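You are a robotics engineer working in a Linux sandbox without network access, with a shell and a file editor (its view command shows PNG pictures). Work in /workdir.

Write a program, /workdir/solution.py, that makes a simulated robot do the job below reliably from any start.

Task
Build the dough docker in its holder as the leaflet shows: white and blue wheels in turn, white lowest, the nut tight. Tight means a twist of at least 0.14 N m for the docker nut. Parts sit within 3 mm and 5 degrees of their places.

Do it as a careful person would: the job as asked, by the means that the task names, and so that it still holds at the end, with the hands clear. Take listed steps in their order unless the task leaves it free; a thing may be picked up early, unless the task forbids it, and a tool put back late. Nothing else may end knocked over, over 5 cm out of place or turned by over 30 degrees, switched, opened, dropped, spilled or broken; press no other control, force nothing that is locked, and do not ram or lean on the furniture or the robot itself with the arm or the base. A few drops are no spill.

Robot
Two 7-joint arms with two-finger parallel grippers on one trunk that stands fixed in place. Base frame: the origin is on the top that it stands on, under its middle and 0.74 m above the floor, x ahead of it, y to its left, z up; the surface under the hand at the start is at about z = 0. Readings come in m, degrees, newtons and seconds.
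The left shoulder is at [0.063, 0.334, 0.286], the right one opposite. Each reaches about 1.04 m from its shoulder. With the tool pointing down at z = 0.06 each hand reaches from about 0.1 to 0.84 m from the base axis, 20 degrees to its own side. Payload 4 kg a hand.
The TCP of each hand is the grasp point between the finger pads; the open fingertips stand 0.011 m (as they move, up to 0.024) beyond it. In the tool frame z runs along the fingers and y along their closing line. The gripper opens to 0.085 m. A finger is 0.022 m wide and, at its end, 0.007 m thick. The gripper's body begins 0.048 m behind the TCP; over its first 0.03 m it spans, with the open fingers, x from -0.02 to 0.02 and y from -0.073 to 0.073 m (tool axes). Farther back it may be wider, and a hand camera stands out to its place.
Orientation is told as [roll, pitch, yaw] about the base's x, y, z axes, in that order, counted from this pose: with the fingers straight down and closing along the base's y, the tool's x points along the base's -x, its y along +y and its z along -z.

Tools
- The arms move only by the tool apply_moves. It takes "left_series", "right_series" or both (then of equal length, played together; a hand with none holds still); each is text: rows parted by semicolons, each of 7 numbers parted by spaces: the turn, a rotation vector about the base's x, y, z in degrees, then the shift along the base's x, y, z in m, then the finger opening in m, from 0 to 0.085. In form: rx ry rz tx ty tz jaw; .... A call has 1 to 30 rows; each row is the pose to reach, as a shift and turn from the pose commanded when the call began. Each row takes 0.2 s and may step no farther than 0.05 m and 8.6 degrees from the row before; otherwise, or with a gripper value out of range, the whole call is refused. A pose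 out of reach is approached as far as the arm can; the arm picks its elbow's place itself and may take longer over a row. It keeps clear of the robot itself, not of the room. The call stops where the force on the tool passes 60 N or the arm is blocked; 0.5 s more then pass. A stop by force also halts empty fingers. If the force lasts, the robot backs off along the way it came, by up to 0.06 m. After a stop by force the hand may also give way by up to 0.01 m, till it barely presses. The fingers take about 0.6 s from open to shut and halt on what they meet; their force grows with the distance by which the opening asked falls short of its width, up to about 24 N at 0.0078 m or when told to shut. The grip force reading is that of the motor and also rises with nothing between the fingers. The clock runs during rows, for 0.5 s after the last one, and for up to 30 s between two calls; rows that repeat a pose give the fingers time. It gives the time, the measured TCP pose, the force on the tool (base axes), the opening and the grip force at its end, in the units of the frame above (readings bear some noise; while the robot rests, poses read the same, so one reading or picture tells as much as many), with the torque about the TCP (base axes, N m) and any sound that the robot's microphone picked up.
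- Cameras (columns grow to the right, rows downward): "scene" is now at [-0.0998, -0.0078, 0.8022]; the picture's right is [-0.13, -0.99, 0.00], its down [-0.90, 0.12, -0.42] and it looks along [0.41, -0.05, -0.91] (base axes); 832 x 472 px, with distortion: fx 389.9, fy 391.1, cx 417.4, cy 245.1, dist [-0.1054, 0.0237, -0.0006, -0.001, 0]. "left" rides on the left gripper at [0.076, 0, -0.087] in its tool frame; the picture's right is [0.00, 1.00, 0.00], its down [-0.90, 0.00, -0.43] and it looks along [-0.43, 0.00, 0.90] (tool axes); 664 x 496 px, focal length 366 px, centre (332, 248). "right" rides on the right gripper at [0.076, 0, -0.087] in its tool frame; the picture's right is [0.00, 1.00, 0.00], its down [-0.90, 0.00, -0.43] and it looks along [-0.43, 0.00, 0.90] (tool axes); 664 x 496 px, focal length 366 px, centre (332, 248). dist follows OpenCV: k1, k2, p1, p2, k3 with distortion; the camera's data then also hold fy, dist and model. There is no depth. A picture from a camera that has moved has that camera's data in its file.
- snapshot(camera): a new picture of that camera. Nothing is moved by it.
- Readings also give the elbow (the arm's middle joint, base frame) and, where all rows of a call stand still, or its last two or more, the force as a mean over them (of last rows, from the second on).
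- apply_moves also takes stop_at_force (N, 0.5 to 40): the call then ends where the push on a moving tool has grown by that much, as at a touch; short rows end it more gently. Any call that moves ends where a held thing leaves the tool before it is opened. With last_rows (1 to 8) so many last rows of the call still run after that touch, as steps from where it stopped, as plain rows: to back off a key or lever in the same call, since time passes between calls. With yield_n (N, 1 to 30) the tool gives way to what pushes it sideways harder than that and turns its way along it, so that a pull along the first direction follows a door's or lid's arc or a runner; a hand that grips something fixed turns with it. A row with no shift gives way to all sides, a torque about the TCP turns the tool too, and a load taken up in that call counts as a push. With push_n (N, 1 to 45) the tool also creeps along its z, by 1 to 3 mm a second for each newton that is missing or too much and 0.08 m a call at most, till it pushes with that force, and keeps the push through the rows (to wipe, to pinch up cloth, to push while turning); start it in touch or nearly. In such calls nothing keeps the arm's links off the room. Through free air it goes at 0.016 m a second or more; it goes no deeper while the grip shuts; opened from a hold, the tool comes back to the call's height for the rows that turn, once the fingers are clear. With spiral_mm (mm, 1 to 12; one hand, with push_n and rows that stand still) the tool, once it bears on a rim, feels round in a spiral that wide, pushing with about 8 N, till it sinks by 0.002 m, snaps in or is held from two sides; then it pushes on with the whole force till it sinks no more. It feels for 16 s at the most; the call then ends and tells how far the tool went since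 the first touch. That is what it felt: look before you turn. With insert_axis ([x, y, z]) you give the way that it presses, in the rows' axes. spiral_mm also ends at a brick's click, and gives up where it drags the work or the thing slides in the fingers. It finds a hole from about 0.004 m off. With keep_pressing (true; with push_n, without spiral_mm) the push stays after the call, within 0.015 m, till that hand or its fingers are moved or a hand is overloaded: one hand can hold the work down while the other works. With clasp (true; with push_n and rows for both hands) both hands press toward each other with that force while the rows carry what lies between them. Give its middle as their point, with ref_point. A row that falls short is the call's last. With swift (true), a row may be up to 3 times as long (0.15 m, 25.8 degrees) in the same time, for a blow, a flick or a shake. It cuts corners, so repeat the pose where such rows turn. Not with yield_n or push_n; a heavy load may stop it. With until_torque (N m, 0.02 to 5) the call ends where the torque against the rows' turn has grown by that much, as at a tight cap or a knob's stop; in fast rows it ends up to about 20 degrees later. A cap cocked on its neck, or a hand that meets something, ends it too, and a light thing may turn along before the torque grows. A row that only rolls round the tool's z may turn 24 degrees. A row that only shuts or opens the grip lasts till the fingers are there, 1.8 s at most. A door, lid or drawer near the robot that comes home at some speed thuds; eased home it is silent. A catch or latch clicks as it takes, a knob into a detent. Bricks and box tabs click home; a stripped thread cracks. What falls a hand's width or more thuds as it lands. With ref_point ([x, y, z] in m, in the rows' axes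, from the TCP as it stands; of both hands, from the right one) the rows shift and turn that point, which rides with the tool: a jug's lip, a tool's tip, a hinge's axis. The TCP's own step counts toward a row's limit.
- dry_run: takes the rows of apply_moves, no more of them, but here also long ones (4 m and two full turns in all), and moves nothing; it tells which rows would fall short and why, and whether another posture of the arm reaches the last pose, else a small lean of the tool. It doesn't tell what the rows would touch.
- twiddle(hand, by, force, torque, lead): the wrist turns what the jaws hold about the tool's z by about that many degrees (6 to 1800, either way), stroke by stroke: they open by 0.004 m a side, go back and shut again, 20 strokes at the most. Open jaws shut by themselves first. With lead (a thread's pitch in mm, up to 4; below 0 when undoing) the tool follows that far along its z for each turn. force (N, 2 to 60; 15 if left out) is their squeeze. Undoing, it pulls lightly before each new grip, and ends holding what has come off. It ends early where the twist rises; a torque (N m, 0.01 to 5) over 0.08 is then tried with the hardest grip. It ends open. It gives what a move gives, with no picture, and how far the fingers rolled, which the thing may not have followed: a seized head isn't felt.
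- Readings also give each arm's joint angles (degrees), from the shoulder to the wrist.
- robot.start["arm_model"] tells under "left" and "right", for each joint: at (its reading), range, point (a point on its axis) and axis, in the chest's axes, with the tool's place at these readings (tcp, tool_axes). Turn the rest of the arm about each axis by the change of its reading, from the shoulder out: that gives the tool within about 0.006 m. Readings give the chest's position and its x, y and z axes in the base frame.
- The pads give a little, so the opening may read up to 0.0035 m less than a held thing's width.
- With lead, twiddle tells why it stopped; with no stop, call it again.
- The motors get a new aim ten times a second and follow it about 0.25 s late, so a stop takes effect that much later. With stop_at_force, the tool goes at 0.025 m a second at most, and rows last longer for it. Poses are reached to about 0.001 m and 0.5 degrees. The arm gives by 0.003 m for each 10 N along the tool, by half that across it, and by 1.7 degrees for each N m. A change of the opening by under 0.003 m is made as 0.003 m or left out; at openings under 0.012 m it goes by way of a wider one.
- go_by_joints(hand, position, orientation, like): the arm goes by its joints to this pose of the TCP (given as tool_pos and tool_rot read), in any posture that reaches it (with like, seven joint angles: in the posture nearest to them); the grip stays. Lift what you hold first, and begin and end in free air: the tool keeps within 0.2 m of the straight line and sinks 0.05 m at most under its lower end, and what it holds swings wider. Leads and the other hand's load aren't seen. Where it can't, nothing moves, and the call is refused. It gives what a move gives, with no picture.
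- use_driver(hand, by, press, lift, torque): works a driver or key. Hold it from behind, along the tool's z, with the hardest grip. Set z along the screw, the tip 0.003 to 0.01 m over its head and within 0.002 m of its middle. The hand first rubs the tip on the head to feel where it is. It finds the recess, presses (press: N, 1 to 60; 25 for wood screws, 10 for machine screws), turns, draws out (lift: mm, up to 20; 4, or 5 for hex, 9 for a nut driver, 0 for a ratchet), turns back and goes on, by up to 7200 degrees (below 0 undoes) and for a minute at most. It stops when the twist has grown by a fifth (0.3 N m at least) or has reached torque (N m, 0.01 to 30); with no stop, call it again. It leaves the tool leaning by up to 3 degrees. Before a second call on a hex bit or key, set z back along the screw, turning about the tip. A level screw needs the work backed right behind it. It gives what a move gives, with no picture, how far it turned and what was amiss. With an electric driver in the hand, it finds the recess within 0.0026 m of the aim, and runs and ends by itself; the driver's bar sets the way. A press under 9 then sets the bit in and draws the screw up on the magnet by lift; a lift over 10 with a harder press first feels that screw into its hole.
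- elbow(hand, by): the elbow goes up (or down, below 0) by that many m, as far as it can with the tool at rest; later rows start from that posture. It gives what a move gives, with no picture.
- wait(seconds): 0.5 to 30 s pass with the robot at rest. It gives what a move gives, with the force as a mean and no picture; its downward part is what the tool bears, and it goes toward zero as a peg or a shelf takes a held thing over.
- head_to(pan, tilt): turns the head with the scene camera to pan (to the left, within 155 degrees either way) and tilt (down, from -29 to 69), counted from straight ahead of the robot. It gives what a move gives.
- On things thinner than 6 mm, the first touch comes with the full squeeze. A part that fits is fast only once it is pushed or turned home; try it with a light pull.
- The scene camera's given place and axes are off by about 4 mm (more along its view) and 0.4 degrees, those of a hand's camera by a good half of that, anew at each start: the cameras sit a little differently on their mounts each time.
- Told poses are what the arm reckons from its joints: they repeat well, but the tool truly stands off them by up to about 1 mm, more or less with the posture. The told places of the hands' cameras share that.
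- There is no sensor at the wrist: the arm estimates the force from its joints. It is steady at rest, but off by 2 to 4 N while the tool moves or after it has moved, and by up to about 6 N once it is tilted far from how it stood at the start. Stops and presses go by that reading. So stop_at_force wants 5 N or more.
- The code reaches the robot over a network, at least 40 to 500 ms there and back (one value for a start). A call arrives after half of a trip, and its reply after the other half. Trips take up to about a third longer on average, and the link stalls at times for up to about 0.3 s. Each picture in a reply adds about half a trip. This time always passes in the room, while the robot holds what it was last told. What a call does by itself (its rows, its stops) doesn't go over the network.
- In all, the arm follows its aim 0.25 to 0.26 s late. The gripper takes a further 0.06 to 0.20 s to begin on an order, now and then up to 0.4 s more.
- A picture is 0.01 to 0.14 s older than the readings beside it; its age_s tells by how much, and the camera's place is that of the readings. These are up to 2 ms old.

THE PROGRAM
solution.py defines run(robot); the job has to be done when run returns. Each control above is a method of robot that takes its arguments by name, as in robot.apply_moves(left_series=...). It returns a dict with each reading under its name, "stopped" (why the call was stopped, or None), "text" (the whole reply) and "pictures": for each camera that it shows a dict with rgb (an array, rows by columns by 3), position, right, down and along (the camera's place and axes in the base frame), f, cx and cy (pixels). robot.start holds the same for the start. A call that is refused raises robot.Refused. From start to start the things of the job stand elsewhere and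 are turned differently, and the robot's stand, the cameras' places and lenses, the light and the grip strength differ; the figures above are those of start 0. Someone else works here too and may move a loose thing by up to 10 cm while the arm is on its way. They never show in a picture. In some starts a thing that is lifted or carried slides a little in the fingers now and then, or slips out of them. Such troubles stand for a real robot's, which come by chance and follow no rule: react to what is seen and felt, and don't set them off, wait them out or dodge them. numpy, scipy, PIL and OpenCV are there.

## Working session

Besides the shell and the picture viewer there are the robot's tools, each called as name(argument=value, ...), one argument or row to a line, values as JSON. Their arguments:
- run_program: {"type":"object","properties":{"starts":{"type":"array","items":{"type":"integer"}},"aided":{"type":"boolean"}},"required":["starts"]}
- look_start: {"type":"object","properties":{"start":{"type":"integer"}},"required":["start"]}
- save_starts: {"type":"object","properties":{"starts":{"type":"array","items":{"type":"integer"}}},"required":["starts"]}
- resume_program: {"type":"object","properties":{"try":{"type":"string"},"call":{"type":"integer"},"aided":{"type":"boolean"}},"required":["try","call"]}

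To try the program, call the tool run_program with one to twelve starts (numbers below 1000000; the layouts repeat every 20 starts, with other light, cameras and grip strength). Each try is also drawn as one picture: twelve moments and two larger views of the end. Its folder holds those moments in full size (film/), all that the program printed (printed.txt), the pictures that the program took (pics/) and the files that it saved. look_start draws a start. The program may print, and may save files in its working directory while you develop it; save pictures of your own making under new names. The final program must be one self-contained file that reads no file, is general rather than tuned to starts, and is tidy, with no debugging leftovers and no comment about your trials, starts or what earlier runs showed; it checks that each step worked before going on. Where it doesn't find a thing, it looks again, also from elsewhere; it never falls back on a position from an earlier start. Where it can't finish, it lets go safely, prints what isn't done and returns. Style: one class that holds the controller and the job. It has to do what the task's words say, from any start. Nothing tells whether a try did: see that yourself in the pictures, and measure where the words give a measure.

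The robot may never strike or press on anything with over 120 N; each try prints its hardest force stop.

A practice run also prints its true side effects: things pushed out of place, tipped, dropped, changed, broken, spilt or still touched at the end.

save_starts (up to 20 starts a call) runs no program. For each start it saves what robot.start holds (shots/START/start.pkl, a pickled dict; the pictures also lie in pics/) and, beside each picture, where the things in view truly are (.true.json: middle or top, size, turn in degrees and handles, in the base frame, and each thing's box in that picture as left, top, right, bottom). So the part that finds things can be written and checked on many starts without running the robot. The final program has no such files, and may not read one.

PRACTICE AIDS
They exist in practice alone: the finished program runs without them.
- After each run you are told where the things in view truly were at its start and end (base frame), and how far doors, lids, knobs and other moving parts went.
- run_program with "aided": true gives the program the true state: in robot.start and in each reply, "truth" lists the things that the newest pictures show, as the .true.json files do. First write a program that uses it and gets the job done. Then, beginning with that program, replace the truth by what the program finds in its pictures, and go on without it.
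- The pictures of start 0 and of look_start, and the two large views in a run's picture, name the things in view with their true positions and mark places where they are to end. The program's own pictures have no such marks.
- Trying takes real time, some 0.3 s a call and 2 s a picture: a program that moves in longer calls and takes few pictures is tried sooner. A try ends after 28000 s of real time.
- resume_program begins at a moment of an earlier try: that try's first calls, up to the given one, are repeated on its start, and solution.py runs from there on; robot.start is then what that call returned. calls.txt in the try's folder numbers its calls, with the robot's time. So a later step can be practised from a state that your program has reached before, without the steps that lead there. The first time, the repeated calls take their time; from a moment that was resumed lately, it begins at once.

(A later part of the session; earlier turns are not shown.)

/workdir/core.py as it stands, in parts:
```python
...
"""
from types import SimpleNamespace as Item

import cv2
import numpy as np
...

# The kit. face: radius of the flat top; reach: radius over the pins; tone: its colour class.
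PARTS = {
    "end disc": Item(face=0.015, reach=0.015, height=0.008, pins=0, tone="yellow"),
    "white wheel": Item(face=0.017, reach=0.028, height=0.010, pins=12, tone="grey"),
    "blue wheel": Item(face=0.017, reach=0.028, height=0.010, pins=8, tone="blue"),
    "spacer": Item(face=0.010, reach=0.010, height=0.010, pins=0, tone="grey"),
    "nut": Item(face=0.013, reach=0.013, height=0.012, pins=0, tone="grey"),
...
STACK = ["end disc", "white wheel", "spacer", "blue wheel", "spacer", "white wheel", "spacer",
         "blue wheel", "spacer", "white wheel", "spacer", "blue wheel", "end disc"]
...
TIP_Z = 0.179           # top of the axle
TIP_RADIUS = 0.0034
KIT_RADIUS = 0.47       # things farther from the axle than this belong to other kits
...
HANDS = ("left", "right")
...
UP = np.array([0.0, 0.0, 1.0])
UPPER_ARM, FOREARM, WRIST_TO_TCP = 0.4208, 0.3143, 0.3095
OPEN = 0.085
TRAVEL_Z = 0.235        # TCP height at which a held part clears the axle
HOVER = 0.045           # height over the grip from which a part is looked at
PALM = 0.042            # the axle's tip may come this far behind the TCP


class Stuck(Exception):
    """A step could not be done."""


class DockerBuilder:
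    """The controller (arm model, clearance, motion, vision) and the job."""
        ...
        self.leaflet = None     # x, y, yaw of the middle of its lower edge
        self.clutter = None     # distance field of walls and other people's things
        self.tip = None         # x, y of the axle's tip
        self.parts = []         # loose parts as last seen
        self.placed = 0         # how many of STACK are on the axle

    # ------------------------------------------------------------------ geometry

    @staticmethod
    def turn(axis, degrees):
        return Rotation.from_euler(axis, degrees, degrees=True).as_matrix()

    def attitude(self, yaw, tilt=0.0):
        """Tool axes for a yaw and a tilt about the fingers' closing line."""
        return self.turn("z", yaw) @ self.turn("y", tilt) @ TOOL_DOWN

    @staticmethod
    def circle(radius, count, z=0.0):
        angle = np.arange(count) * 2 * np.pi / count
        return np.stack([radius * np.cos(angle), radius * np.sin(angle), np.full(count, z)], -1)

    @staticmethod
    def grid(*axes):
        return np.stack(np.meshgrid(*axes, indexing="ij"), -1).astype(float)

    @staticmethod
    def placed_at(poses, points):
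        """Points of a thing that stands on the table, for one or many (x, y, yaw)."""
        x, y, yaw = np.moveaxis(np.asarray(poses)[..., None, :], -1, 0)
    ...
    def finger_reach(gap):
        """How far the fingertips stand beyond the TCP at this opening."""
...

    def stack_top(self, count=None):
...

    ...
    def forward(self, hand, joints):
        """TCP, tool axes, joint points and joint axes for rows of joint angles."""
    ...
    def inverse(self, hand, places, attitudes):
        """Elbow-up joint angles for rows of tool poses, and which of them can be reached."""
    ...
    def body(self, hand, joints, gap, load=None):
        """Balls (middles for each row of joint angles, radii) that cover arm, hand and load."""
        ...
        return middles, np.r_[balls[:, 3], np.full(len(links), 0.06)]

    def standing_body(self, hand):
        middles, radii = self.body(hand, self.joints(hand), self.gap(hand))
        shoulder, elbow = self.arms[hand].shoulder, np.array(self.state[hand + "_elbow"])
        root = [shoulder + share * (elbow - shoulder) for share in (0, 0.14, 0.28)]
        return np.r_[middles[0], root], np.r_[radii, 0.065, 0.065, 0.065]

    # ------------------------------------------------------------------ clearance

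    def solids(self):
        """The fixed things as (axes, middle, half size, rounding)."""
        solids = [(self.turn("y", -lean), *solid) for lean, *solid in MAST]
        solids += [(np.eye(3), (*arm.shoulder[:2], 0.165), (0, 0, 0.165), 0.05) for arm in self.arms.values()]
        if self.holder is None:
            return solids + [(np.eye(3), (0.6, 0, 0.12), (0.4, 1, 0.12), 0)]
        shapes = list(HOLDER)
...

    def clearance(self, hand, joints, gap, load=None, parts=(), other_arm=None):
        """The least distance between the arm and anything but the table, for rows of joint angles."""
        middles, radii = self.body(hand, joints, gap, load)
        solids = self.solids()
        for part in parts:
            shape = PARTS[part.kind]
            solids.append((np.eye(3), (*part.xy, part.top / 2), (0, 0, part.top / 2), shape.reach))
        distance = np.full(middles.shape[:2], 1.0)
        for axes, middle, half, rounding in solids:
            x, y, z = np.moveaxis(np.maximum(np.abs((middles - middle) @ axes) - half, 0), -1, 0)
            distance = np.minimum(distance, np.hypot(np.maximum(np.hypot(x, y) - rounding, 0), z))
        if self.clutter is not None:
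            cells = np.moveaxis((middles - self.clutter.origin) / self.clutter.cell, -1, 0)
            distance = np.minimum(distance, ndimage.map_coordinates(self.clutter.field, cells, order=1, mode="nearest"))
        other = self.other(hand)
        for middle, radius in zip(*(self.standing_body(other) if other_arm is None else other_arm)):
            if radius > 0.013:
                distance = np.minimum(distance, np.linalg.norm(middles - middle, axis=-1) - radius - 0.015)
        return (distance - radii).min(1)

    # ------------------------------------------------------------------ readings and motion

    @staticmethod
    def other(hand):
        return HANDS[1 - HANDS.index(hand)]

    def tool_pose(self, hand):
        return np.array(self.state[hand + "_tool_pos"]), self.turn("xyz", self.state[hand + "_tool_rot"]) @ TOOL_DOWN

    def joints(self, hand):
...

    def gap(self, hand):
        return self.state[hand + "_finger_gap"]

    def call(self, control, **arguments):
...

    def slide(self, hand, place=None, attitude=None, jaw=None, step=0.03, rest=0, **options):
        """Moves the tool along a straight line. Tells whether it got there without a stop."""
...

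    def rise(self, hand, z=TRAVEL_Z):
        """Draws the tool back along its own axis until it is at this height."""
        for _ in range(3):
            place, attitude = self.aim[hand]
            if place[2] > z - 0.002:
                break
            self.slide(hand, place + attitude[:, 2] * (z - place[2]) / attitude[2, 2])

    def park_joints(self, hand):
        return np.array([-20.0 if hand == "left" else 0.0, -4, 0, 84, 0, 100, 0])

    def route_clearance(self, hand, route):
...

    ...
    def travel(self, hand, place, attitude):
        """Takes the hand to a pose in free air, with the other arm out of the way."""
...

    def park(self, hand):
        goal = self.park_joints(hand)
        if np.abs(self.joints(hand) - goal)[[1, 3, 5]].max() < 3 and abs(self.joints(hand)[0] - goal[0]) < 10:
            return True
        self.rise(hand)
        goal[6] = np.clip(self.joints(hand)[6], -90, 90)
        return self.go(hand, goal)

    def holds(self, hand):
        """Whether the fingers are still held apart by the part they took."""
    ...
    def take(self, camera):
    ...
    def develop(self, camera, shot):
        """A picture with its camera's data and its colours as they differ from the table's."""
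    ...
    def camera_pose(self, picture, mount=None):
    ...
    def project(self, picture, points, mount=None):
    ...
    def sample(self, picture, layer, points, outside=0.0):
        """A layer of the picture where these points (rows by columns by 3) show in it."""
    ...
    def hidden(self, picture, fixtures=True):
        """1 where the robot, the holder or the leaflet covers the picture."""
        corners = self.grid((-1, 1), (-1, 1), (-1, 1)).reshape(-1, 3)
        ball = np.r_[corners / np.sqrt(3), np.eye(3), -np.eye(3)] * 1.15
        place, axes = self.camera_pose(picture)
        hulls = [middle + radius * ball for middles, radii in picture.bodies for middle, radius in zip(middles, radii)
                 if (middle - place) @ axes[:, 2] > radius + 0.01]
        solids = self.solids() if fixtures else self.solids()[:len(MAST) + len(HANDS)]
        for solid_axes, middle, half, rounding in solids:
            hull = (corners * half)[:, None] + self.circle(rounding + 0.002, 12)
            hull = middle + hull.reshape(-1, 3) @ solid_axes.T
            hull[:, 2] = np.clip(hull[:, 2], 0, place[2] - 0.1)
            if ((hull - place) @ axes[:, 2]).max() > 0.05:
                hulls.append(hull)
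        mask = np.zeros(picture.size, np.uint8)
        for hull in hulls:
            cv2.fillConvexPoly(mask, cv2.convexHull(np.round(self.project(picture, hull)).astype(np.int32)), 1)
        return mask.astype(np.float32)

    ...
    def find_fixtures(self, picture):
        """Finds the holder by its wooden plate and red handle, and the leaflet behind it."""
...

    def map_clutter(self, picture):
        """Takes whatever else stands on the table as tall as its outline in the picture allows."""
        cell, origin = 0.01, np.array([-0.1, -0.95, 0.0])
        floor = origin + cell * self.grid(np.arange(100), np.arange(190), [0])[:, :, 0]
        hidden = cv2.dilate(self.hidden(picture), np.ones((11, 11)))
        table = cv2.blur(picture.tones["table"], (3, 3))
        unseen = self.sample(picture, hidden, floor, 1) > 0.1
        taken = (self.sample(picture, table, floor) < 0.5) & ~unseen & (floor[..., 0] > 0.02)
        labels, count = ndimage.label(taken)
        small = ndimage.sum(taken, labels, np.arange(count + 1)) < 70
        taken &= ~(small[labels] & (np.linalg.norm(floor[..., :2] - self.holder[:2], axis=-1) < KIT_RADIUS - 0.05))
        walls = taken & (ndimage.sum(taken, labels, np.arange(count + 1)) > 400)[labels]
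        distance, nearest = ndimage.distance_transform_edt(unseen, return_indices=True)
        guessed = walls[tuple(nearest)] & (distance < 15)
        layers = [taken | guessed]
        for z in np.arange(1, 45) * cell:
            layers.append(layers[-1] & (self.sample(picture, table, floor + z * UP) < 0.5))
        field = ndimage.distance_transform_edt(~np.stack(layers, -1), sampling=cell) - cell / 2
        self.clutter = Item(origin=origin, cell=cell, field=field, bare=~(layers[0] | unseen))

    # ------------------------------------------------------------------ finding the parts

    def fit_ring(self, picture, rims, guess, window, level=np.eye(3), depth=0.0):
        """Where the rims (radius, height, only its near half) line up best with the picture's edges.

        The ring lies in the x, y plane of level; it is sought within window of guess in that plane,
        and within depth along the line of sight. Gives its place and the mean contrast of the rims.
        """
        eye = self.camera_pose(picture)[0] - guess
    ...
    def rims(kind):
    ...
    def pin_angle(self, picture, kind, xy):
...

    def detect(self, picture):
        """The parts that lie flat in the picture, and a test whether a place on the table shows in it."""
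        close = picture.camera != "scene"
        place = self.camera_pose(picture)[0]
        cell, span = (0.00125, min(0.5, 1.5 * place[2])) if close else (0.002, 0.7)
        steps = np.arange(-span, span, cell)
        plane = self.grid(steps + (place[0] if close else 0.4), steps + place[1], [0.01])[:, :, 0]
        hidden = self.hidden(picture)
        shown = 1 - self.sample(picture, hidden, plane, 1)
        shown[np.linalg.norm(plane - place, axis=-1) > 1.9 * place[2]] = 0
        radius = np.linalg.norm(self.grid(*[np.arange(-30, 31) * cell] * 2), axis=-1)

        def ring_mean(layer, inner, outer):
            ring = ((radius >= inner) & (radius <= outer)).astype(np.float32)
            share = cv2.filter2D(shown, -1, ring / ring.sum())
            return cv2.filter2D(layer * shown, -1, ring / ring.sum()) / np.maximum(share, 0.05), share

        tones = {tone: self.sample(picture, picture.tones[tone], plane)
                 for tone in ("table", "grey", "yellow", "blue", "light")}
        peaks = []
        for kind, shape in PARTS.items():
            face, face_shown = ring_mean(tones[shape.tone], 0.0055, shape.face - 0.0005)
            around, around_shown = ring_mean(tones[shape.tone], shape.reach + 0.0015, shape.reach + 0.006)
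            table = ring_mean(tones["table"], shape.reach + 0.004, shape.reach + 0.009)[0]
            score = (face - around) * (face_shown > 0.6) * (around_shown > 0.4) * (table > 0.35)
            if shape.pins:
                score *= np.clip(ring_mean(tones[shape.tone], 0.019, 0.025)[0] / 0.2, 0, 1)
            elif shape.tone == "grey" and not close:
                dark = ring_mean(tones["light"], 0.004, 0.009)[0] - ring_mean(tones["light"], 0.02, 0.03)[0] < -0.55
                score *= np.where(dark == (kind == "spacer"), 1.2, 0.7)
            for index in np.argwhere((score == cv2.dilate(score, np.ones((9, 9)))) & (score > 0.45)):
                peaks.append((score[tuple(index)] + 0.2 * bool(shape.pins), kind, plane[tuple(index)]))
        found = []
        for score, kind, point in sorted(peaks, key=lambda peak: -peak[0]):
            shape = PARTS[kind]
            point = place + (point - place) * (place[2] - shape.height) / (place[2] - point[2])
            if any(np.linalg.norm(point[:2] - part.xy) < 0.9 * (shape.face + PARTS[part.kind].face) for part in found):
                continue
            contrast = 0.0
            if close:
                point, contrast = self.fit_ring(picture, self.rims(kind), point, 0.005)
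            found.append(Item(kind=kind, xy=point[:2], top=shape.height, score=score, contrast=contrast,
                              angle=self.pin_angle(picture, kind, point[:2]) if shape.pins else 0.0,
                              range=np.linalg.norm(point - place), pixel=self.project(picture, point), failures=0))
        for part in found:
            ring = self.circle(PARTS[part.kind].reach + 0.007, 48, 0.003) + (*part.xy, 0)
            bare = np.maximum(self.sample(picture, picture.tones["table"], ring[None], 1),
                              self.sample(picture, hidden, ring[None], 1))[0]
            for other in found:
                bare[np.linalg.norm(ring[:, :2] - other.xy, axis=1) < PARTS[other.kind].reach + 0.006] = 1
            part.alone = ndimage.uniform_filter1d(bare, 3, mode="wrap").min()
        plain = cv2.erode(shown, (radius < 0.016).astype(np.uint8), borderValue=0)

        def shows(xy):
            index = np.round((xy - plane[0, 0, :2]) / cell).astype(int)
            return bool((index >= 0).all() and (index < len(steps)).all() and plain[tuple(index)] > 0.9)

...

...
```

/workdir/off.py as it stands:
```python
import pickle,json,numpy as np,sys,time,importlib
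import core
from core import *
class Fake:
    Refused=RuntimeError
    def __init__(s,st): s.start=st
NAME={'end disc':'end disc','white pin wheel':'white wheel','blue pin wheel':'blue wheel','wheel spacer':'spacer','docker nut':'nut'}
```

View /tmp/a.png

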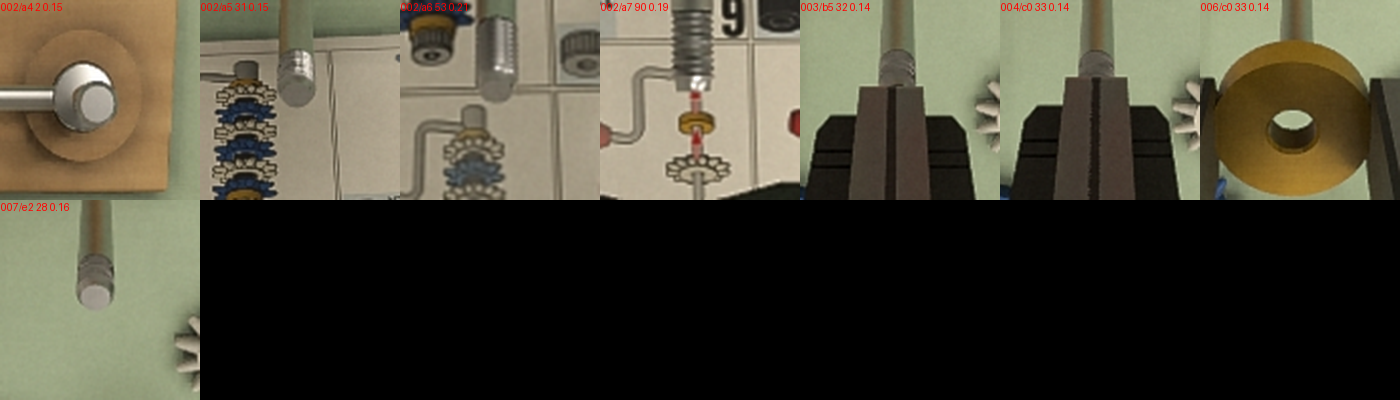

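```bash
cd /workdir; cp core.py core_v1.py; python3 - <<'E'
s=open('core.py').read()
i=s.index('    def map_clutter(self, picture):'); j=s.index('    # ------------------------------------------------------------------ finding the parts')
s=s[:i]+'''    def map_clutter(self, picture, parts):
        """Takes whatever else stands on the table as tall as its outline in the picture allows."""
        cell, origin = 0.01, np.array([-0.1, -0.95, 0.0])
        floor = origin + cell * self.grid(np.arange(100), np.arange(190), [0])[:, :, 0]
        hidden = cv2.dilate(self.hidden(picture), np.ones((11, 11)))
        table = cv2.blur(picture.tones["table"], (3, 3))
        unseen = self.sample(picture, hidden, floor, 1) > 0.1
        taken = (self.sample(picture, table, floor) < 0.5) & ~unseen & (floor[..., 0] > 0.02)
        for part in parts:
            taken &= np.linalg.norm(floor[..., :2] - part.xy, axis=-1) > PARTS[part.kind].reach + 0.016
        labels, count = ndimage.label(taken)
        area = ndimage.sum(taken, labels, np.arange(count + 1))[labels]
        taken &= (area > 70) | (np.linalg.norm(floor[..., :2] - self.holder[:2], axis=-1) > KIT_RADIUS - 0.1)
        distance, nearest = ndimage.distance_transform_edt(unseen, return_indices=True)
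        behind_walls = (area > 400)[tuple(nearest)] & (distance < 15)
        layers = [taken | behind_walls]
        for z in np.arange(1, 45) * cell:
            layers.append(layers[-1] & (self.sample(picture, table, floor + z * UP) < 0.5))
        field = ndimage.distance_transform_edt(~np.stack(layers, -1), sampling=cell) - cell / 2
        self.clutter = Item(origin=origin, cell=cell, field=field, taken=layers[0], unseen=unseen)

'''+s[j:]
i=s.index('    def detect(self, picture):')
s=s[:i]+'''    def detect(self, picture):
        """The parts that lie flat in the picture, and a test whether a place on the table shows in it."""
        close = picture.camera != "scene"
        place = self.camera_pose(picture)[0]
        cell, span = (0.00125, min(0.4, 1.4 * place[2] + 0.04)) if close else (0.002, 0.7)
        steps = np.arange(-span, span, cell)
        plane = self.grid(steps + (place[0] if close else 0.4), steps + place[1], [0.01])[:, :, 0]
        hidden = self.hidden(picture)
        shown = 1 - self.sample(picture, hidden, plane, 1)
        shown[np.linalg.norm(plane - place, axis=-1) > 1.7 * place[2]] = 0
        radius = np.linalg.norm(self.grid(*[np.arange(-30, 31) * cell] * 2), axis=-1)

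        def ring_mean(layer, inner, outer):
            ring = ((radius >= inner) & (radius <= outer)).astype(np.float32)
            share = cv2.filter2D(shown, -1, ring / ring.sum())
            return cv2.filter2D(layer * shown, -1, ring / ring.sum()) / np.maximum(share, 0.05), share

        tones = {tone: self.sample(picture, picture.tones[tone], plane)
                 for tone in ("table", "grey", "yellow", "blue", "light")}
        candidates = []
        for kind, shape in PARTS.items():
            face, face_shown = ring_mean(tones[shape.tone], 0.0055, shape.face - 0.0005)
            around, around_shown = ring_mean(tones[shape.tone], shape.reach + 0.0015, shape.reach + 0.006)
            table = ring_mean(tones["table"], shape.reach + 0.004, shape.reach + 0.009)[0]
            score = (face - around) * (face_shown > 0.6) * (around_shown > 0.4) * (table > 0.35)
            if shape.pins:
                score *= 1.2 * np.clip(ring_mean(tones[shape.tone], 0.019, 0.025)[0] / 0.2, 0, 1)
            elif shape.tone == "grey" and not close:
                dark = ring_mean(tones["light"], 0.004, 0.009)[0] - ring_mean(tones["light"], 0.02, 0.03)[0] < -0.55
                score *= np.where(dark == (kind == "spacer"), 1.2, 0.7)
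            for index in np.argwhere((score == cv2.dilate(score, np.ones((9, 9)))) & (score > 0.45)):
                point = place + (plane[tuple(index)] - place) * (place[2] - shape.height) / (place[2] - 0.01)
                point, contrast = self.fit_ring(picture, self.rims(kind), point, 0.005) if close else (point, 0.5)
                rim = self.project(picture, point + self.circle(shape.face, 8))
                if contrast > 0.33 and (rim > 0).all() and (rim < picture.size[::-1]).all():
                    candidates.append(Item(kind=kind, xy=point[:2], top=shape.height, contrast=contrast, failures=0,
                                           score=score[tuple(index)] + 3 * contrast,
                                           range=np.linalg.norm(point - place)))
        found = []
        for part in sorted(candidates, key=lambda part: -part.score):
            if all(np.linalg.norm(part.xy - better.xy) > 0.9 * (PARTS[part.kind].face + PARTS[better.kind].reach)
                   for better in found):
                found.append(part)
        for part in found:
            part.angle = self.pin_angle(picture, part.kind, part.xy) if PARTS[part.kind].pins else 0.0
            margin = 0.005 + 4 * part.range / picture.focal[0]
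            ring = self.circle(PARTS[part.kind].reach + margin, 48) + (*part.xy, 0.003)
            bare = sum(self.sample(picture, layer, ring[None], 1)[0] for layer in (picture.tones["table"], hidden))
            for other in found:
                bare[np.linalg.norm(ring[:, :2] - other.xy, axis=1) < PARTS[other.kind].reach + 0.95 * margin] = 1
            part.alone = ndimage.uniform_filter1d(bare, 3, mode="wrap").min() > 0.3
        plain = cv2.erode(shown, (radius < 0.02).astype(np.uint8), borderValue=0)

        def shows(xy):
            index = np.round((xy - plane[0, 0, :2]) / cell).astype(int)
            return bool((index >= 0).all() and (index < len(steps)).all() and plain[tuple(index)] > 0.9)

        return found, shows

    def ours(self, part):
        """Whether this is a part of the kit: not among the other things that stood on the table."""
        distance = np.linalg.norm(part.xy - self.holder[:2])
        row, column = np.round((part.xy - self.clutter.origin[:2]) / self.clutter.cell).astype(int)
        patch = np.s_[max(row - 1, 0):max(row + 2, 0), max(column - 1, 0):max(column + 2, 0)]
        if self.clutter.taken[patch].size < 9 or self.clutter.taken[patch].any():
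            return False
        return distance < KIT_RADIUS - 0.1 or part.alone and (distance < KIT_RADIUS or not self.clutter.unseen[patch].any())

    def note(self, picture):
        """Brings the list of loose parts up to date with this picture; gives the parts seen in it."""
        found, shows = self.detect(picture)
        seen = []
        for new in filter(self.ours, found):
            near = [old for old in self.parts if np.linalg.norm(old.xy - new.xy) < 0.017 and old not in seen]
            old = min(near, key=lambda old: np.linalg.norm(old.xy - new.xy), default=None)
            if old is None:
                self.parts.append(new)
            elif new.range < 1.3 * old.range or np.linalg.norm(old.xy - new.xy) > 0.002 + 0.012 * new.range:
                vars(old).update(vars(new), failures=old.failures)
            seen.append(old or new)
        reach = 2.5 * self.camera_pose(picture)[0][2] if picture.camera != "scene" else 0.3
        self.parts = [part for part in self.parts if part in seen or not shows(part.xy)]
        return seen

    def find_tip(self, picture, guess, window):
        """The x, y of the axle's tip, or None."""
        point, contrast = self.fit_ring(picture, [(TIP_RADIUS, 0, False)], np.r_[guess, TIP_Z], window)
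        return point[:2] if contrast > 0.15 else None

    # ------------------------------------------------------------------ looking round

    def survey(self):
        """Finds the holder, the leaflet, the other things on the table and the parts."""
        for hand in sorted(HANDS, key=lambda hand: -self.route_clearance(hand, [self.park_joints(hand)])) * 2:
            self.park(hand)
        for pan, tilt in ((0, 62), (20, 55), (-20, 55), (0, 45)):
            self.call("head_to", pan=pan, tilt=tilt)
            self.overview = self.take("scene")
            if self.map_table():
                self.note(self.overview)
                return
        raise Stuck("the holder was not found")

    def map_table(self):
        if not self.find_fixtures(self.overview):
            return False
        self.map_clutter(self.overview, [part for part in self.detect(self.overview)[0]
                                         if part.alone and np.linalg.norm(part.xy - self.holder[:2]) < KIT_RADIUS])
        return True

    def adjust(self, camera, sightings, fixed=False):
        """Corrects a camera's told place so that its sightings (picture, point) of the same things agree.

        Points less than 0.015 m apart count as one thing; if fixed, the first point of each is taken as true.
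        """
        marks, rows = [], []
        for picture, point in sightings:
            index = next((i for i, mark in enumerate(marks) if np.linalg.norm(mark - point) < 0.015), len(marks))
            if index == len(marks):
                marks.append(point)
            if picture is not None:
                rows.append((picture, index, self.project(picture, point)))
        marks = np.array(marks)
        spread = np.repeat([0.004, np.radians(0.4)] if camera == "scene" else [0.0025, np.radians(0.25)], 3)

        def misfit(values):
            points = marks + np.c_[values[6:].reshape(-1, 2), np.zeros(len(marks))] * 0.001
            pixels = [self.project(picture, points[index], values[:6] * spread) - pixel for picture, index, pixel in rows]
            return np.r_[np.ravel(pixels) / 0.3, values[:6] / 2, values[6:] * (2 if fixed else 0.02)]

        values = np.zeros(6 + 2 * len(marks))
        for loss in ("soft_l1", "cauchy"):
            values = least_squares(misfit, values, loss=loss, max_nfev=60).x
        self.mounts[camera] = values[:6] * spread

    def calibrate(self, hand):
        """Looks at the table and the axle from several sides to learn how the hand's camera truly sits."""
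        pictures, sightings = [], []
        views = [(yaw, back, aside) for yaw in (120, 180, 240) for back, aside in ((0.02, -0.035), (0.07, 0.035))]
        if abs(self.joints(hand)[6] - self.inverse(hand, *self.look_pose(*views[0]))[0][0, 6]) > 90:
            views.reverse()
        for view in views:
            if self.approach(hand, *self.look_pose(*view)):
                pictures.append(self.take(hand))
                sightings += [(pictures[-1], np.r_[part.xy, part.top])
                              for part in self.detect(pictures[-1])[0] if part.alone and part.contrast > 0.4]
        if len(pictures) < 3 or len(sightings) < 4:
            raise Stuck(f"the {hand} hand's camera could not be checked")
        self.adjust(hand, sightings)
        for picture in pictures:
            self.note(picture)
        if "scene" not in self.mounts:
            known = [(None, np.r_[part.xy, part.top]) for part in self.parts if part.range < 0.5]
            seen = [(self.overview, np.r_[part.xy, part.top]) for part in self.detect(self.overview)[0] if part.alone]
            self.adjust("scene", known + seen, fixed=True)
            self.map_table()
            self.note(self.overview)
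            self.tip = self.holder[:2]
        tips = [(picture, self.find_tip(picture, self.tip, 0.005)) for picture in pictures]
        self.adjust(hand, sightings=[(picture, np.r_[tip, TIP_Z]) for picture, tip in tips if tip is not None])
'''
s=s.replace('from types import SimpleNamespace as Item\n\n','')
s=s.replace('''# The kit. face''','''
class Item:
    """A record of named values."""

    def __init__(self, **values):
        vars(self).update(values)


# The kit. face''')
open('core.py','w').write(s)
E
```

```text
(no output)
```

```bash
cd /workdir; python3 - <<'E'
s=open('core.py').read()
# split clearance into distance + clearance
i=s.index('    def clearance(self'); j=s.index('    # ------------------------------------------------------------------ readings and motion')
s=s[:i]+'''    def distance(self, points, parts=()):
        """From these points to the nearest fixed thing, or to one of these loose parts."""
        solids = self.solids()
        for part in parts:
            solids.append((np.eye(3), (*part.xy, part.top / 2), (0, 0, part.top / 2), PARTS[part.kind].reach))
        distance = np.ones(points.shape[:-1])
        for axes, middle, half, rounding in solids:
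            x, y, z = np.moveaxis(np.maximum(np.abs((points - middle) @ axes) - half, 0), -1, 0)
            distance = np.minimum(distance, np.hypot(np.maximum(np.hypot(x, y) - rounding, 0), z))
        if self.clutter is not None:
            cells = np.moveaxis((points - self.clutter.origin) / self.clutter.cell, -1, 0)
            distance = np.minimum(distance, ndimage.map_coordinates(self.clutter.field, cells, order=1, mode="nearest"))
        return distance

    def clearance(self, hand, joints, gap, load=None, parts=(), planning=False):
        """The least distance between the arm and anything but the table, for rows of joint angles.

        In planning, the other arm is taken to be parked.
        """
        middles, radii = self.body(hand, joints, gap, load)
        distance = self.distance(middles, parts)
        other = self.other(hand)
        for middle, radius in zip(*self.standing_body(other, self.park_joints(other) if planning else None)):
            if radius > 0.03:
                distance = np.minimum(distance, np.linalg.norm(middles - middle, axis=-1) - radius - 0.015)
            elif radius > 0.013 and not planning:
                distance = np.minimum(distance, np.linalg.norm(middles - middle, axis=-1) - radius - 0.03)
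        return (distance - radii).min(1)

'''+s[j:]
i=s.index('    def standing_body(self'); j=s.index('    # ------------------------------------------------------------------ clearance')
s=s[:i]+'''    def standing_body(self, hand, joints=None):
        """The same for an arm at rest, with the root of its upper arm."""
        joints = self.joints(hand) if joints is None else joints
        middles, radii = self.body(hand, joints, self.gap(hand))
        shoulder, elbow = self.arms[hand].shoulder, self.forward(hand, joints)[2][0, 3]
        root = [shoulder + share * (elbow - shoulder) for share in (0, 0.14, 0.28)]
        return np.r_[middles[0], root], np.r_[radii, 0.065, 0.065, 0.065]

'''+s[j:]
s=s.replace("hulls = [middle + radius * ball for","hulls = [middle + (radius + 0.002) * ball for")
s=s.replace('''        reach = 2.5 * self.camera_pose(picture)[0][2] if picture.camera != "scene" else 0.3
''','')
s=s.replace('''    def park(self, hand):''','''    def approach(self, hand, place, attitude, jaw=None):
        """Takes the hand to a pose: straight if that is near and clear, else over the top."""
        start, start_attitude = self.aim[hand]
        spin = Rotation.from_matrix(attitude @ start_attitude.T).as_rotvec()
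        if np.linalg.norm(place - start) < 0.15 and np.linalg.norm(spin) < 0.8:
            shares = np.linspace(0, 1, 12)[:, None]
            joints, reachable = self.inverse(hand, start + shares * (place - start),
                                             Rotation.from_rotvec(shares * spin).as_matrix() @ start_attitude)
            room = self.clearance(hand, joints, max(self.jaw[hand], self.gap(hand)), self.held[hand], self.parts)
            if (reachable.all() and np.abs(np.diff(np.r_[[self.joints(hand)], joints], axis=0)).max() < 30
                    and room.min() > min(room[0], room[-1], 0.012) - 0.002):
                return self.slide(hand, place, attitude, jaw)
        self.rise(hand)
        above = self.drawn_back(place, attitude, max(place[2], TRAVEL_Z))
        if not self.travel(hand, above, attitude):
            return False
        return self.slide(hand, place, attitude, jaw)

    def park(self, hand):''')
i=s.index('    def adjust(self, camera')
s=s[:i]+'''    def sighting(self, picture, xy, z):
        point = np.r_[xy, z]
        return Item(picture=picture, point=point, pixel=self.project(picture, point))

    def adjust(self, camera, sightings, known=()):
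        """Corrects a camera's told place so that its sightings agree with each other and with known points."""
        marks, indices = list(known), []
        for sighting in sightings:
            near = [i for i, mark in enumerate(marks) if np.linalg.norm(mark - sighting.point) < 0.018]
            indices.append(near[0] if near else len(marks))
            marks += [] if near else [sighting.point]
        marks = np.array(marks)
        spread = np.repeat([0.004, np.radians(0.4)] if camera == "scene" else [0.0025, np.radians(0.25)], 3)
        firmness = np.repeat(np.where(np.arange(len(marks)) < len(known), 2, 0.02), 2)

        def misfit(values):
            points = marks + 0.001 * np.c_[values[6:].reshape(-1, 2), np.zeros(len(marks))]
            pixels = [self.project(sighting.picture, points[index], values[:6] * spread) - sighting.pixel
                      for sighting, index in zip(sightings, indices)]
            return np.r_[np.ravel(pixels) / 0.3, values[:6] / 2, values[6:] * firmness]

        values = np.zeros(6 + 2 * len(marks))
        for loss in ("soft_l1", "cauchy"):
            values = least_squares(misfit, values, loss=loss, max_nfev=40).x
        self.mounts[camera] = values[:6] * spread

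    def look_pose(self, yaw=180, back=0.04, aside=0.0):
        """A pose beside and above the axle's tip, which shows the tip in front of the fingers."""
        attitude = self.attitude(yaw)
        return np.r_[self.holder[:2], TRAVEL_Z] + attitude @ (-back, aside, 0), attitude

    def calibrate(self, hand):
        """Looks at the table and the axle from several sides to learn how the hand's camera truly sits."""
        pictures, sightings = [], []
        for yaw in (110, 180, 250):
            for back, aside in ((0.01, -0.04), (0.05, 0.04)):
                if self.approach(hand, *self.look_pose(yaw, back, aside), OPEN):
                    pictures.append(self.take(hand))
                    sightings += [self.sighting(pictures[-1], part.xy, part.top)
                                  for part in self.detect(pictures[-1])[0] if part.alone and part.contrast > 0.4]
        if len(pictures) < 3:
            raise Stuck(f"the {hand} hand does not get to the axle")
        if sightings:
            self.adjust(hand, sightings)
        for picture in pictures:
            self.note(picture)
        if "scene" not in self.mounts:
            self.adjust("scene", [self.sighting(self.overview, part.xy, part.top)
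                                  for part in self.detect(self.overview)[0] if part.alone],
                        [np.r_[part.xy, part.top] for part in self.parts if part.range < 0.5])
            self.map_table()
            self.note(self.overview)
            self.tip = self.holder[:2]
        tips = [(picture, self.find_tip(picture, self.tip, 0.005)) for picture in pictures]
        tips = [self.sighting(picture, tip, TIP_Z) for picture, tip in tips if tip is not None]
        self.adjust(hand, sightings + tips)

    def search(self, kind):
        """Looks for a part of this kind with the scene camera, then with the hands where that cannot see."""
        for hand in HANDS:
            self.park(hand)
        spots = self.grid(*[np.arange(-0.6, 0.6, 0.02)] * 2, [0.01]).reshape(-1, 3) + (*self.holder[:2], 0)
        spots = spots[(self.distance(spots) > 0.012) & (spots[:, 0] > -0.05)]
        spots = sorted(spots, key=lambda spot: np.linalg.norm(spot[:2] - self.holder[:2]))
        spots = [spot for spot in spots if self.ours(Item(xy=spot[:2], alone=True))]
        camera = "scene"
        for _ in range(25):
            if camera:
                shows = self.note(self.take(camera))
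                spots = [spot for spot in spots if not shows(spot[:2])]
                grip = self.plan_grip(kind)
                if grip:
                    return grip
            if not spots:
                break
            spot = spots[0]
            spots = [other for other in spots if np.linalg.norm(other - spot) > 0.025]
            camera = self.turn_camera_on(spot)
        return None

    def turn_camera_on(self, spot):
        """Takes a hand to where its camera has a free view of this spot; gives that hand, or None."""
        views = [(self.attitude(yaw), back, aside) for yaw in range(0, 360, 30)
                 for back, aside in ((0.06, 0), (0.02, -0.13), (0.02, 0.13), (-0.07, 0))]
        attitudes = np.array([view[0] for view in views])
        places = np.array([np.r_[spot[:2], TRAVEL_Z] + attitude @ (-back, aside, 0) for attitude, back, aside in views])
        eyes = places + attitudes @ CAMERA
        free = self.distance(spot + np.linspace(0, 1, 25)[:, None, None] * (eyes - spot)).min(0)
        options = []
        for hand in HANDS:
            joints, reachable = self.inverse(hand, places, attitudes)
            usable = reachable & (self.clearance(hand, joints, OPEN, planning=True) > 0.015)
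            cost = self.effort(hand, joints) - 2000 * np.minimum(free, 0.012)
            options += [(cost[i], hand, i) for i in np.flatnonzero(usable)]
        for _, hand, i in sorted(options)[:3]:
            if self.approach(hand, places[i], attitudes[i], OPEN):
                return hand
        return None

    # ------------------------------------------------------------------ taking a part

    def effort(self, hand, joints):
        """Roughly the seconds that it takes to get this arm to rows of joint angles."""
        change = 0 if self.parked(self.other(hand)) else 10
        return np.abs(joints - self.joints(hand)).max(1) / 20 + change + 25 * (hand not in self.mounts)

    def grip_pose(self, kind, xy, yaw, tilt):
        """The pose at which the closed fingers hold this part with their tips just above the table."""
        attitude, lean = self.attitude(yaw, tilt), np.radians(tilt)
        tips = self.finger_reach(2 * PARTS[kind].reach)
        place = np.r_[xy, 0] - attitude @ (-0.011 * np.sin(lean), 0, tips - 0.004)
        place[2] = 0.0015 + tips * np.cos(lean) + 0.011 * abs(np.sin(lean))
        return place, attitude

    def grips(self, part, hand, tilts):
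        """The ways in which this hand can take this part, each with its cost."""
        shape = PARTS[part.kind]
        count = 4 * shape.pins or 36
        yaws = part.angle + np.arange(count) * 360 / count
        if not shape.pins:
            yaws += self.state[hand + "_tool_rot"][2]
        ways = [(yaw, tilt, abs(i % 4 - 2) if shape.pins else 0) for i, yaw in enumerate(yaws) for tilt in tilts]
        places, attitudes = map(np.array, zip(*(self.grip_pose(part.kind, part.xy, *way[:2]) for way in ways)))
        opening = 2 * shape.reach + 0.012
        others = [other for other in self.parts if other is not part and np.linalg.norm(other.xy - part.xy) < 0.15]
        usable, room = np.arange(len(ways)), np.ones(len(ways))
        for z in (0.0, 0.025, 0.05, 0.085, 0.13, TRAVEL_Z - places[0, 2]):
            joints, reachable = self.inverse(hand, self.drawn_back(places, attitudes, places[:, 2] + z)[usable],
                                             attitudes[usable])
            room[usable] = np.minimum(room[usable], self.clearance(hand, joints, opening, None, others, planning=True))
            keep = reachable & (room[usable] > 0.002)
            usable, joints = usable[keep], joints[keep]
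            if not len(usable):
                return []
        onward = np.abs(joints - self.inverse(hand, *self.look_pose())[0]).max(1) / 20
        cost = self.effort(hand, joints) + onward + 40 * part.failures + 3000 * np.maximum(0.012 - room[usable], 0)
        return [Item(hand=hand, part=part, place=places[i], attitude=attitudes[i], opening=opening, tilt=ways[i][1],
                     room=room[i], cost=seconds + 12 * ways[i][2] + abs(ways[i][1])) for i, seconds in zip(usable, cost)]

    def plan_grip(self, kind):
        """The best way to take a part of this kind: with the fingers upright if that can be."""
        parts = [part for part in self.parts if part.kind == kind and part.failures < 4]
        best = None
        for tilts in ((0,), (-15, 15, -25, 25, -35, 35)):
            options = [grip for part in parts for hand in HANDS for grip in self.grips(part, hand, tilts)]
            best = min(options + [best] * bool(best), key=lambda grip: grip.cost, default=None)
            if best and best.room > 0.005 and best.part.failures < 2:
                break
        return best

    def take_up(self, grip):
        """Looks at the part from above and, if it lies as planned, takes and lifts it."""
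        hand, part = grip.hand, grip.part
        planned = Item(**vars(part))
        shape = PARTS[part.kind]
        hover = self.drawn_back(grip.place, grip.attitude, grip.place[2] + HOVER)
        if not self.approach(hand, hover, grip.attitude, grip.opening):
            part.failures += 1
            return False
        part.range = np.inf
        self.note(self.take(hand))
        if part.range == np.inf:
            part.failures += 2
            return False
        turned = abs(((part.angle - planned.angle) * shape.pins + 180) % 360 - 180) > 50
        shift = np.r_[part.xy - planned.xy, 0]
        if part.kind != planned.kind or turned or np.linalg.norm(shift) > 0.0015:
            return False
        self.slide(hand, self.drawn_back(grip.place + shift, grip.attitude, grip.place[2] + 0.018))
        arrived = self.slide(hand, grip.place + shift, step=0.004, stop_at_force=7)
        picture = self.take(hand)
        middle, contrast = self.fit_ring(picture, self.rims(part.kind), np.r_[part.xy, part.top], 0.004)
        if not arrived or contrast < 0.33 or np.linalg.norm(middle[:2] - part.xy) > 0.003:
            self.slide(hand, hover)
            part.failures += 0.5
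            return False
        place, attitude = self.tool_pose(hand)
        self.held[hand] = Item(kind=part.kind, level=attitude.T,
                               middle=attitude.T @ (middle - place - UP * part.top / 2) * (1, 0, 1))
        self.slide(hand, jaw=0)
        if not self.holds(hand):
            self.let_go(hand)
            self.slide(hand, hover)
            part.failures += 1
            return False
        self.parts.remove(part)
        self.rise(hand)
        return True

    def let_go(self, hand):
        load, self.held[hand] = self.held[hand], None
        self.slide(hand, jaw=2 * PARTS[load.kind].reach + 0.012)

    def fetch(self, kind):
        """Gets a part of this kind into a hand, level, and gives that hand."""
        for _ in range(16):
            grip = self.plan_grip(kind) or self.search(kind)
            if grip is None:
                break
            if grip.hand not in self.mounts:
                self.calibrate(grip.hand)
            elif self.take_up(grip):
                if grip.tilt == 0:
                    return grip.hand
                self.set_down(grip.hand)
        raise Stuck(f"no {kind} could be found and taken")

    def set_down(self, hand):
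        """Lays the held part on a free spot of the table, where it can be taken from above."""
        load = self.held[hand]
        tilt = np.degrees(np.arctan2(-load.level[0, 2], -load.level[2, 2]))
        spots = self.grid(np.arange(0.16, 0.5, 0.02), np.arange(-0.3, 0.3, 0.02), [0.01]).reshape(-1, 3)
        free = np.minimum(self.distance(spots, self.parts), 0.09)
        spots = spots[np.argsort(0.1 * np.linalg.norm(spots - self.aim[hand][0], axis=1) - free)[:40]]
        attitudes = np.array([self.attitude(yaw, np.clip(tilt, -35, 35)) for yaw in range(0, 360, 20)])
        for spot in spots:
            places = np.r_[spot[:2], PARTS[load.kind].height / 2] - attitudes @ load.middle
            usable = self.inverse(hand, spot, self.attitude(180))[1]
            for z in (places[:, 2], TRAVEL_Z):
                joints, reachable = self.inverse(hand, self.drawn_back(places, attitudes, z), attitudes)
                usable = usable & reachable & (self.clearance(hand, joints, OPEN, None, self.parts, True) > 0.012)
            if not usable.any():
                continue
            i = np.argmin(np.where(usable, self.effort(hand, joints), np.inf))
            if self.approach(hand, self.drawn_back(places[i], attitudes[i], places[i, 2] + 0.02), attitudes[i]):
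                if self.holds(hand):
                    self.slide(hand, places[i] - 0.0005 * UP, step=0.002, stop_at_force=6)
                    self.parts.append(Item(kind=load.kind, xy=spot[:2], top=PARTS[load.kind].height,
                                           angle=0.0, range=np.inf, failures=0))
                self.let_go(hand)
                self.rise(hand)
                return
        raise Stuck(f"there is no room to put the {load.kind} down")

    # ------------------------------------------------------------------ putting a part on the axle

    def see_load(self, hand, picture):
        """Measures how the held part sits in the fingers. Tells whether it was seen."""
        load = self.held[hand]
        place, attitude = self.tool_pose(hand)
        half = PARTS[load.kind].height / 2
        level = attitude @ load.level
        top, contrast = self.fit_ring(picture, self.rims(load.kind), place + attitude @ load.middle + half * level[:, 2],
                                      0.004, level, depth=0.003)
        if contrast < 0.3:
            return False
        load.middle = attitude.T @ (top - half * level[:, 2] - place)
        return True

    def onto_tip(self, hand, depth):
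        """Feels the held part's hole onto the axle until its underside is this far below the tip."""
        load = self.held[hand]
        for attempt, peck in enumerate(PECKS):
            if attempt in (0, 1, 2) or attempt % 4 == 0:
                if not self.approach(hand, *self.look_pose()) or not self.holds(hand):
                    return False
                picture = self.take(hand)
                if not self.see_load(hand, picture):
                    return False
                tip = self.find_tip(picture, self.tip, 0.004)
                self.tip = self.tip if tip is None else tip
            attitude = self.aim[hand][1]
            touch = np.r_[self.tip + peck, TIP_Z + PARTS[load.kind].height / 2] - attitude @ load.middle
            self.slide(hand, touch + 0.004 * UP)
            if not self.holds(hand):
                return False
            for _ in range(3):
                arrived = self.slide(hand, touch - depth * UP, step=0.0015, stop_at_force=6)
                sunk = touch[2] - self.tool_pose(hand)[0][2]
                if arrived or -0.002 < sunk < 0.003:
                    break
            if arrived or sunk > 0.003:
                return True
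            self.slide(hand, touch + 0.004 * UP)
        return False

    def seated(self, hand, kind):
        """Whether a part of this kind shows on top of the stack."""
        self.approach(hand, *self.look_pose(back=0.0))
        top = self.stack_top() + PARTS[kind].height
        picture = self.take(hand)
        foot = self.holder[:2] + (self.tip - self.holder[:2]) * top / TIP_Z
        ring = self.circle(PARTS[kind].face - 0.003, 36) + (*foot, top)
        return self.sample(picture, picture.tones[PARTS[kind].tone], ring[None]).mean() > 0.5

    def add(self, kind):
        """Puts the next part of the stack on the axle."""
        for _ in range(6):
            hand = self.fetch(kind)
            if not self.onto_tip(hand, 0.008):
                self.drop_or_set_down(hand)
                continue
            place, attitude = self.aim[hand]
            underside = (attitude @ self.held[hand].middle)[2] - PARTS[kind].height / 2
            lowest = max(TIP_Z - PALM, self.stack_top() - underside + 0.001)
            self.slide(hand, (*place[:2], min(lowest, place[2])), step=0.005, stop_at_force=10)
            self.let_go(hand)
            self.rise(hand)
            if self.seated(hand, kind):
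                self.placed += 1
                return
        raise Stuck(f"the {kind} could not be put on the axle")

    def drop_or_set_down(self, hand):
        if self.holds(hand):
            self.rise(hand)
            self.set_down(hand)
        else:
            self.let_go(hand)
            self.rise(hand)

    def build(self):
        self.survey()
        for kind in STACK:
            self.add(kind)
'''
s=s.replace('''        self.parts = [part for part in self.parts if part in seen or not shows(part.xy)]
        return seen
''','''        self.parts = [part for part in self.parts if part in seen or not shows(part.xy)]
        return shows
''').replace("with this picture; gives the parts seen in it.","with this picture; gives its test of what it shows.")
i=s.index('    def rise(self'); j=s.index('    def park_joints(')
print(s[i:j])
s=s[:i]+'''    @staticmethod
    def drawn_back(place, attitude, z):
        """The place on the tool's own axis at this height."""
        along = attitude[..., 2]
        return place + along * np.asarray((z - place[..., 2]) / along[..., 2])[..., None]

    def rise(self, hand):
        """Draws the tool back along its own axis to the height at which it can travel."""
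        place, attitude = self.aim[hand]
        if place[2] < TRAVEL_Z - 0.002:
            self.slide(hand, self.drawn_back(place, attitude, TRAVEL_Z))

'''+s[j:]
s=s.replace('''    def park(self, hand):
        goal = self.park_joints(hand)
        if np.abs(self.joints(hand) - goal)[[1, 3, 5]].max() < 3 and abs(self.joints(hand)[0] - goal[0]) < 10:
            return True
        self.rise(hand)
''','''    def parked(self, hand):
        return np.abs(self.joints(hand) - self.park_joints(hand))[[0, 1, 3, 5]].max() < 8

    def park(self, hand):
        if self.parked(hand):
            return True
        self.rise(hand)
        goal = self.park_joints(hand)
''')
s=s.replace('''OPEN = 0.085
''','''CAMERA = (0.076, 0, -0.087)      # the hand's camera, in the tool's axes
OPEN = 0.085
''')
s=s.replace('''behind the TCP

''','''behind the TCP
# Where a hole is tried, about the seen tip: on it, then on two rings round it.
PECKS = [np.zeros(2)] * 2 + [radius * np.array([np.cos(angle), np.sin(angle)])
                             for radius, count in ((0.0018, 6), (0.0036, 10))
                             for angle in np.arange(count) * 2 * np.pi / count]

''')
open('core.py','w').write(s)
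E
cat > dev_tail.py <<'E'


# ---------------------------------------------------------------- dev only
import pickle, time, traceback
NAME={'end disc':'end disc','white pin wheel':'white wheel','blue pin wheel':'blue wheel','wheel spacer':'spacer','docker nut':'nut'}
def mm(v): return np.round(np.asarray(v,float)*1000,1).tolist()
class Dev(DockerBuilder):
    n=0; ncall=0
    def log(s,*a): print(f"[{s.ncall} {s.state['t']:.0f}]",*a)
    def call(s,control,**k):
        s.ncall+=1
        try: r=super().call(control,**k)
        except s.robot.Refused as e:
            s.log('REFUSED',control,str(e)[:150]); raise
        x=[l for l in r['text'].split('\n') if not l.startswith(('left','right','chest','head','t:','stopped','stops so'))]
        if control!='snapshot' and (r['stopped'] or x):
            h=k.get('hand') or ('left' if 'left_series' in k else 'right')
            s.log('  ',control,'STOP' if r['stopped'] else '',(r['stopped'] or '')[:70],r[h+'_tool_pos'],r[h+'_contact_force'],[l[:200] for l in x])
        if control=='snapshot':
            s.n+=1
            import sys
            f=sys._getframe(2); who=f.f_code.co_name
            d={k2:v for k2,v in vars(s).items() if k2 not in('robot','clutter','overview','state')}
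            st={k2:v for k2,v in s.state.items() if k2!='pictures'}
            def plain(v):
                if isinstance(v,Item): return {'__item__':{a:plain(b) for a,b in vars(v).items()}}
                if isinstance(v,dict): return {a:plain(b) for a,b in v.items()}
                if isinstance(v,list): return [plain(b) for b in v]
                return v
            shot={a:b for a,b in r['pictures'][k['camera']].items() if a!='rgb'}
            name=f"d{s.ncall:04d}_{who}_{k['camera']}"
            pickle.dump(dict(fields=plain(d),state=st,shot=shot,camera=k['camera']),open(name+'.pkl','wb'))
            cv2.imwrite(name+'.png',r['pictures'][k['camera']]['rgb'][...,::-1])
        return r
    def near(s,xy,r=0.02):
        return [t for t in s.state.get('truth',[]) if t['name'] in NAME and np.linalg.norm(np.array(t['centre'][:2])-xy)<r]
    def survey(s):
        super().survey(); s.log('survey',mm(s.holder[:2]),s.leaflet,{k:sum(p.kind==k for p in s.parts) for k in PARTS})
    def calibrate(s,h):
        super().calibrate(h); s.log('calibrated',h,{c:(mm(m[:3]),np.degrees(m[3:]).round(2).tolist()) for c,m in s.mounts.items()},'holder',mm(s.holder[:2]),{k:sum(p.kind==k for p in s.parts) for k in PARTS})
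    def find_tip(s,p,g,w):
        t=super().find_tip(p,g,w); s.log('  tip',None if t is None else mm(t)); return t
    def search(s,k):
        s.log('SEARCH',k); g=super().search(k); s.log('search ->',bool(g)); return g
    def set_down(s,h):
        s.log('SET DOWN',h); super().set_down(h)
    def take_up(s,g):
        x0=g.part.xy.copy(); ok=super().take_up(g)
        s.log('take',g.hand,g.part.kind,mm(x0),'moved',mm(g.part.xy-x0),f"yaw {s.state[g.hand+'_tool_rot'][2]:.0f} tilt {g.tilt} room {g.room*1000:.0f} fail {g.part.failures}",'OK' if ok else 'no',s.gap(g.hand))
        return ok
    def see_load(s,h,p):
        m0=s.held[h].middle.copy(); ok=super().see_load(h,p); s.log('  load',ok,mm(m0),'->',mm(s.held[h].middle),s.gap(h)); return ok
    def onto_tip(s,h,d):
        ok=super().onto_tip(h,d); s.log('  on',ok); return ok
    def seated(s,h,k):
        ok=super().seated(h,k); s.log('seated',s.placed,k,ok,[(t['name'][:5],t['centre'][2]) for t in s.near(s.holder[:2])][-20:] if not ok else ''); return ok
def run(robot):
    b=Dev(robot)
    try: b.build()
    except Exception: traceback.print_exc(); print(traceback.format_exc()[-1500:])
E
cat > t5.py <<'E'
from off import *
import collections
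for s in range(20):
    st=pickle.load(open(f'shots/{s}/start.pkl','rb')); b=DockerBuilder(Fake(st))
    th=sum((json.load(open(f'shots/{s}/pics/000_{c}.true.json'))['things'] for c in ('scene','left','right')),[])
    b.overview=b.develop('scene',st['pictures']['scene']); b.map_table(); b.note(b.overview)
    T={(NAME[x['name']],tuple(x['centre'][:2]),x['yaw']) for x in th if x['name'] in NAME}
    false=[(p.kind,p.xy.round(2).tolist()) for p in b.parts if min(np.linalg.norm(p.xy-t[1]) for t in T)>0.022]
    n=len(b.parts)
    fr=[x for x in th if x['name']=='docker frame'][0]['centre'];lf=[x for x in th if x['name']=='leaflet'][0]
    b.holder=np.array([fr[0],fr[1]+0.089,0]); b.leaflet=np.array([lf['centre'][0]-0.0965,lf['centre'][1],0])
    b.parts=[Item(kind=k,xy=np.array(xy),top=PARTS[k].height,angle=yaw,failures=0) for k,xy,yaw in T]
    out=[];t=time.time()
    for p in b.parts:
        g={h:max([x.room for x in b.grips(p,h,(0,))],default=0) for h in HANDS}
        if max(g.values())<0.008:
            gt=[x for h in HANDS for x in b.grips(p,h,(-15,15,-25,25,-35,35))]
            out.append(f"{p.kind}{p.xy.tolist()} v{max(g.values())*1000:.0f} t{max([x.room for x in gt],default=0)*1000:.0f}")
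    print(s,n,len(T),false,[b.inverse(h,*b.look_pose())[1][0] for h in HANDS],out,f'{time.time()-t:.0f}s')
E
python3 t5.py
```

```text
    def rise(self, hand, z=TRAVEL_Z):
        """Draws the tool back along its own axis until it is at this height."""
        for _ in range(3):
            place, attitude = self.aim[hand]
            if place[2] > z - 0.002:
                break
            self.slide(hand, place + attitude[:, 2] * (z - place[2]) / attitude[2, 2])


0 14 14 [] [np.True_, np.True_] ['spacer[0.152, -0.227] v0 t50', 'spacer[0.129, 0.223] v0 t52', 'spacer[0.18, -0.33] v0 t52', 'white wheel[0.102, 0.051] v0 t43'] 1sTraceback (most recent call last):
  File "/workdir/t5.py", line 10, in <module>
    fr=[x for x in th if x['name']=='docker frame'][0]['centre'];lf=[x for x in th if x['name']=='leaflet'][0]
                                                                    ~~~~~~~~~~~~~~~~~~~~~~~~~~~~~~~~~~~~~~~^^^
IndexError: list index out of range
```

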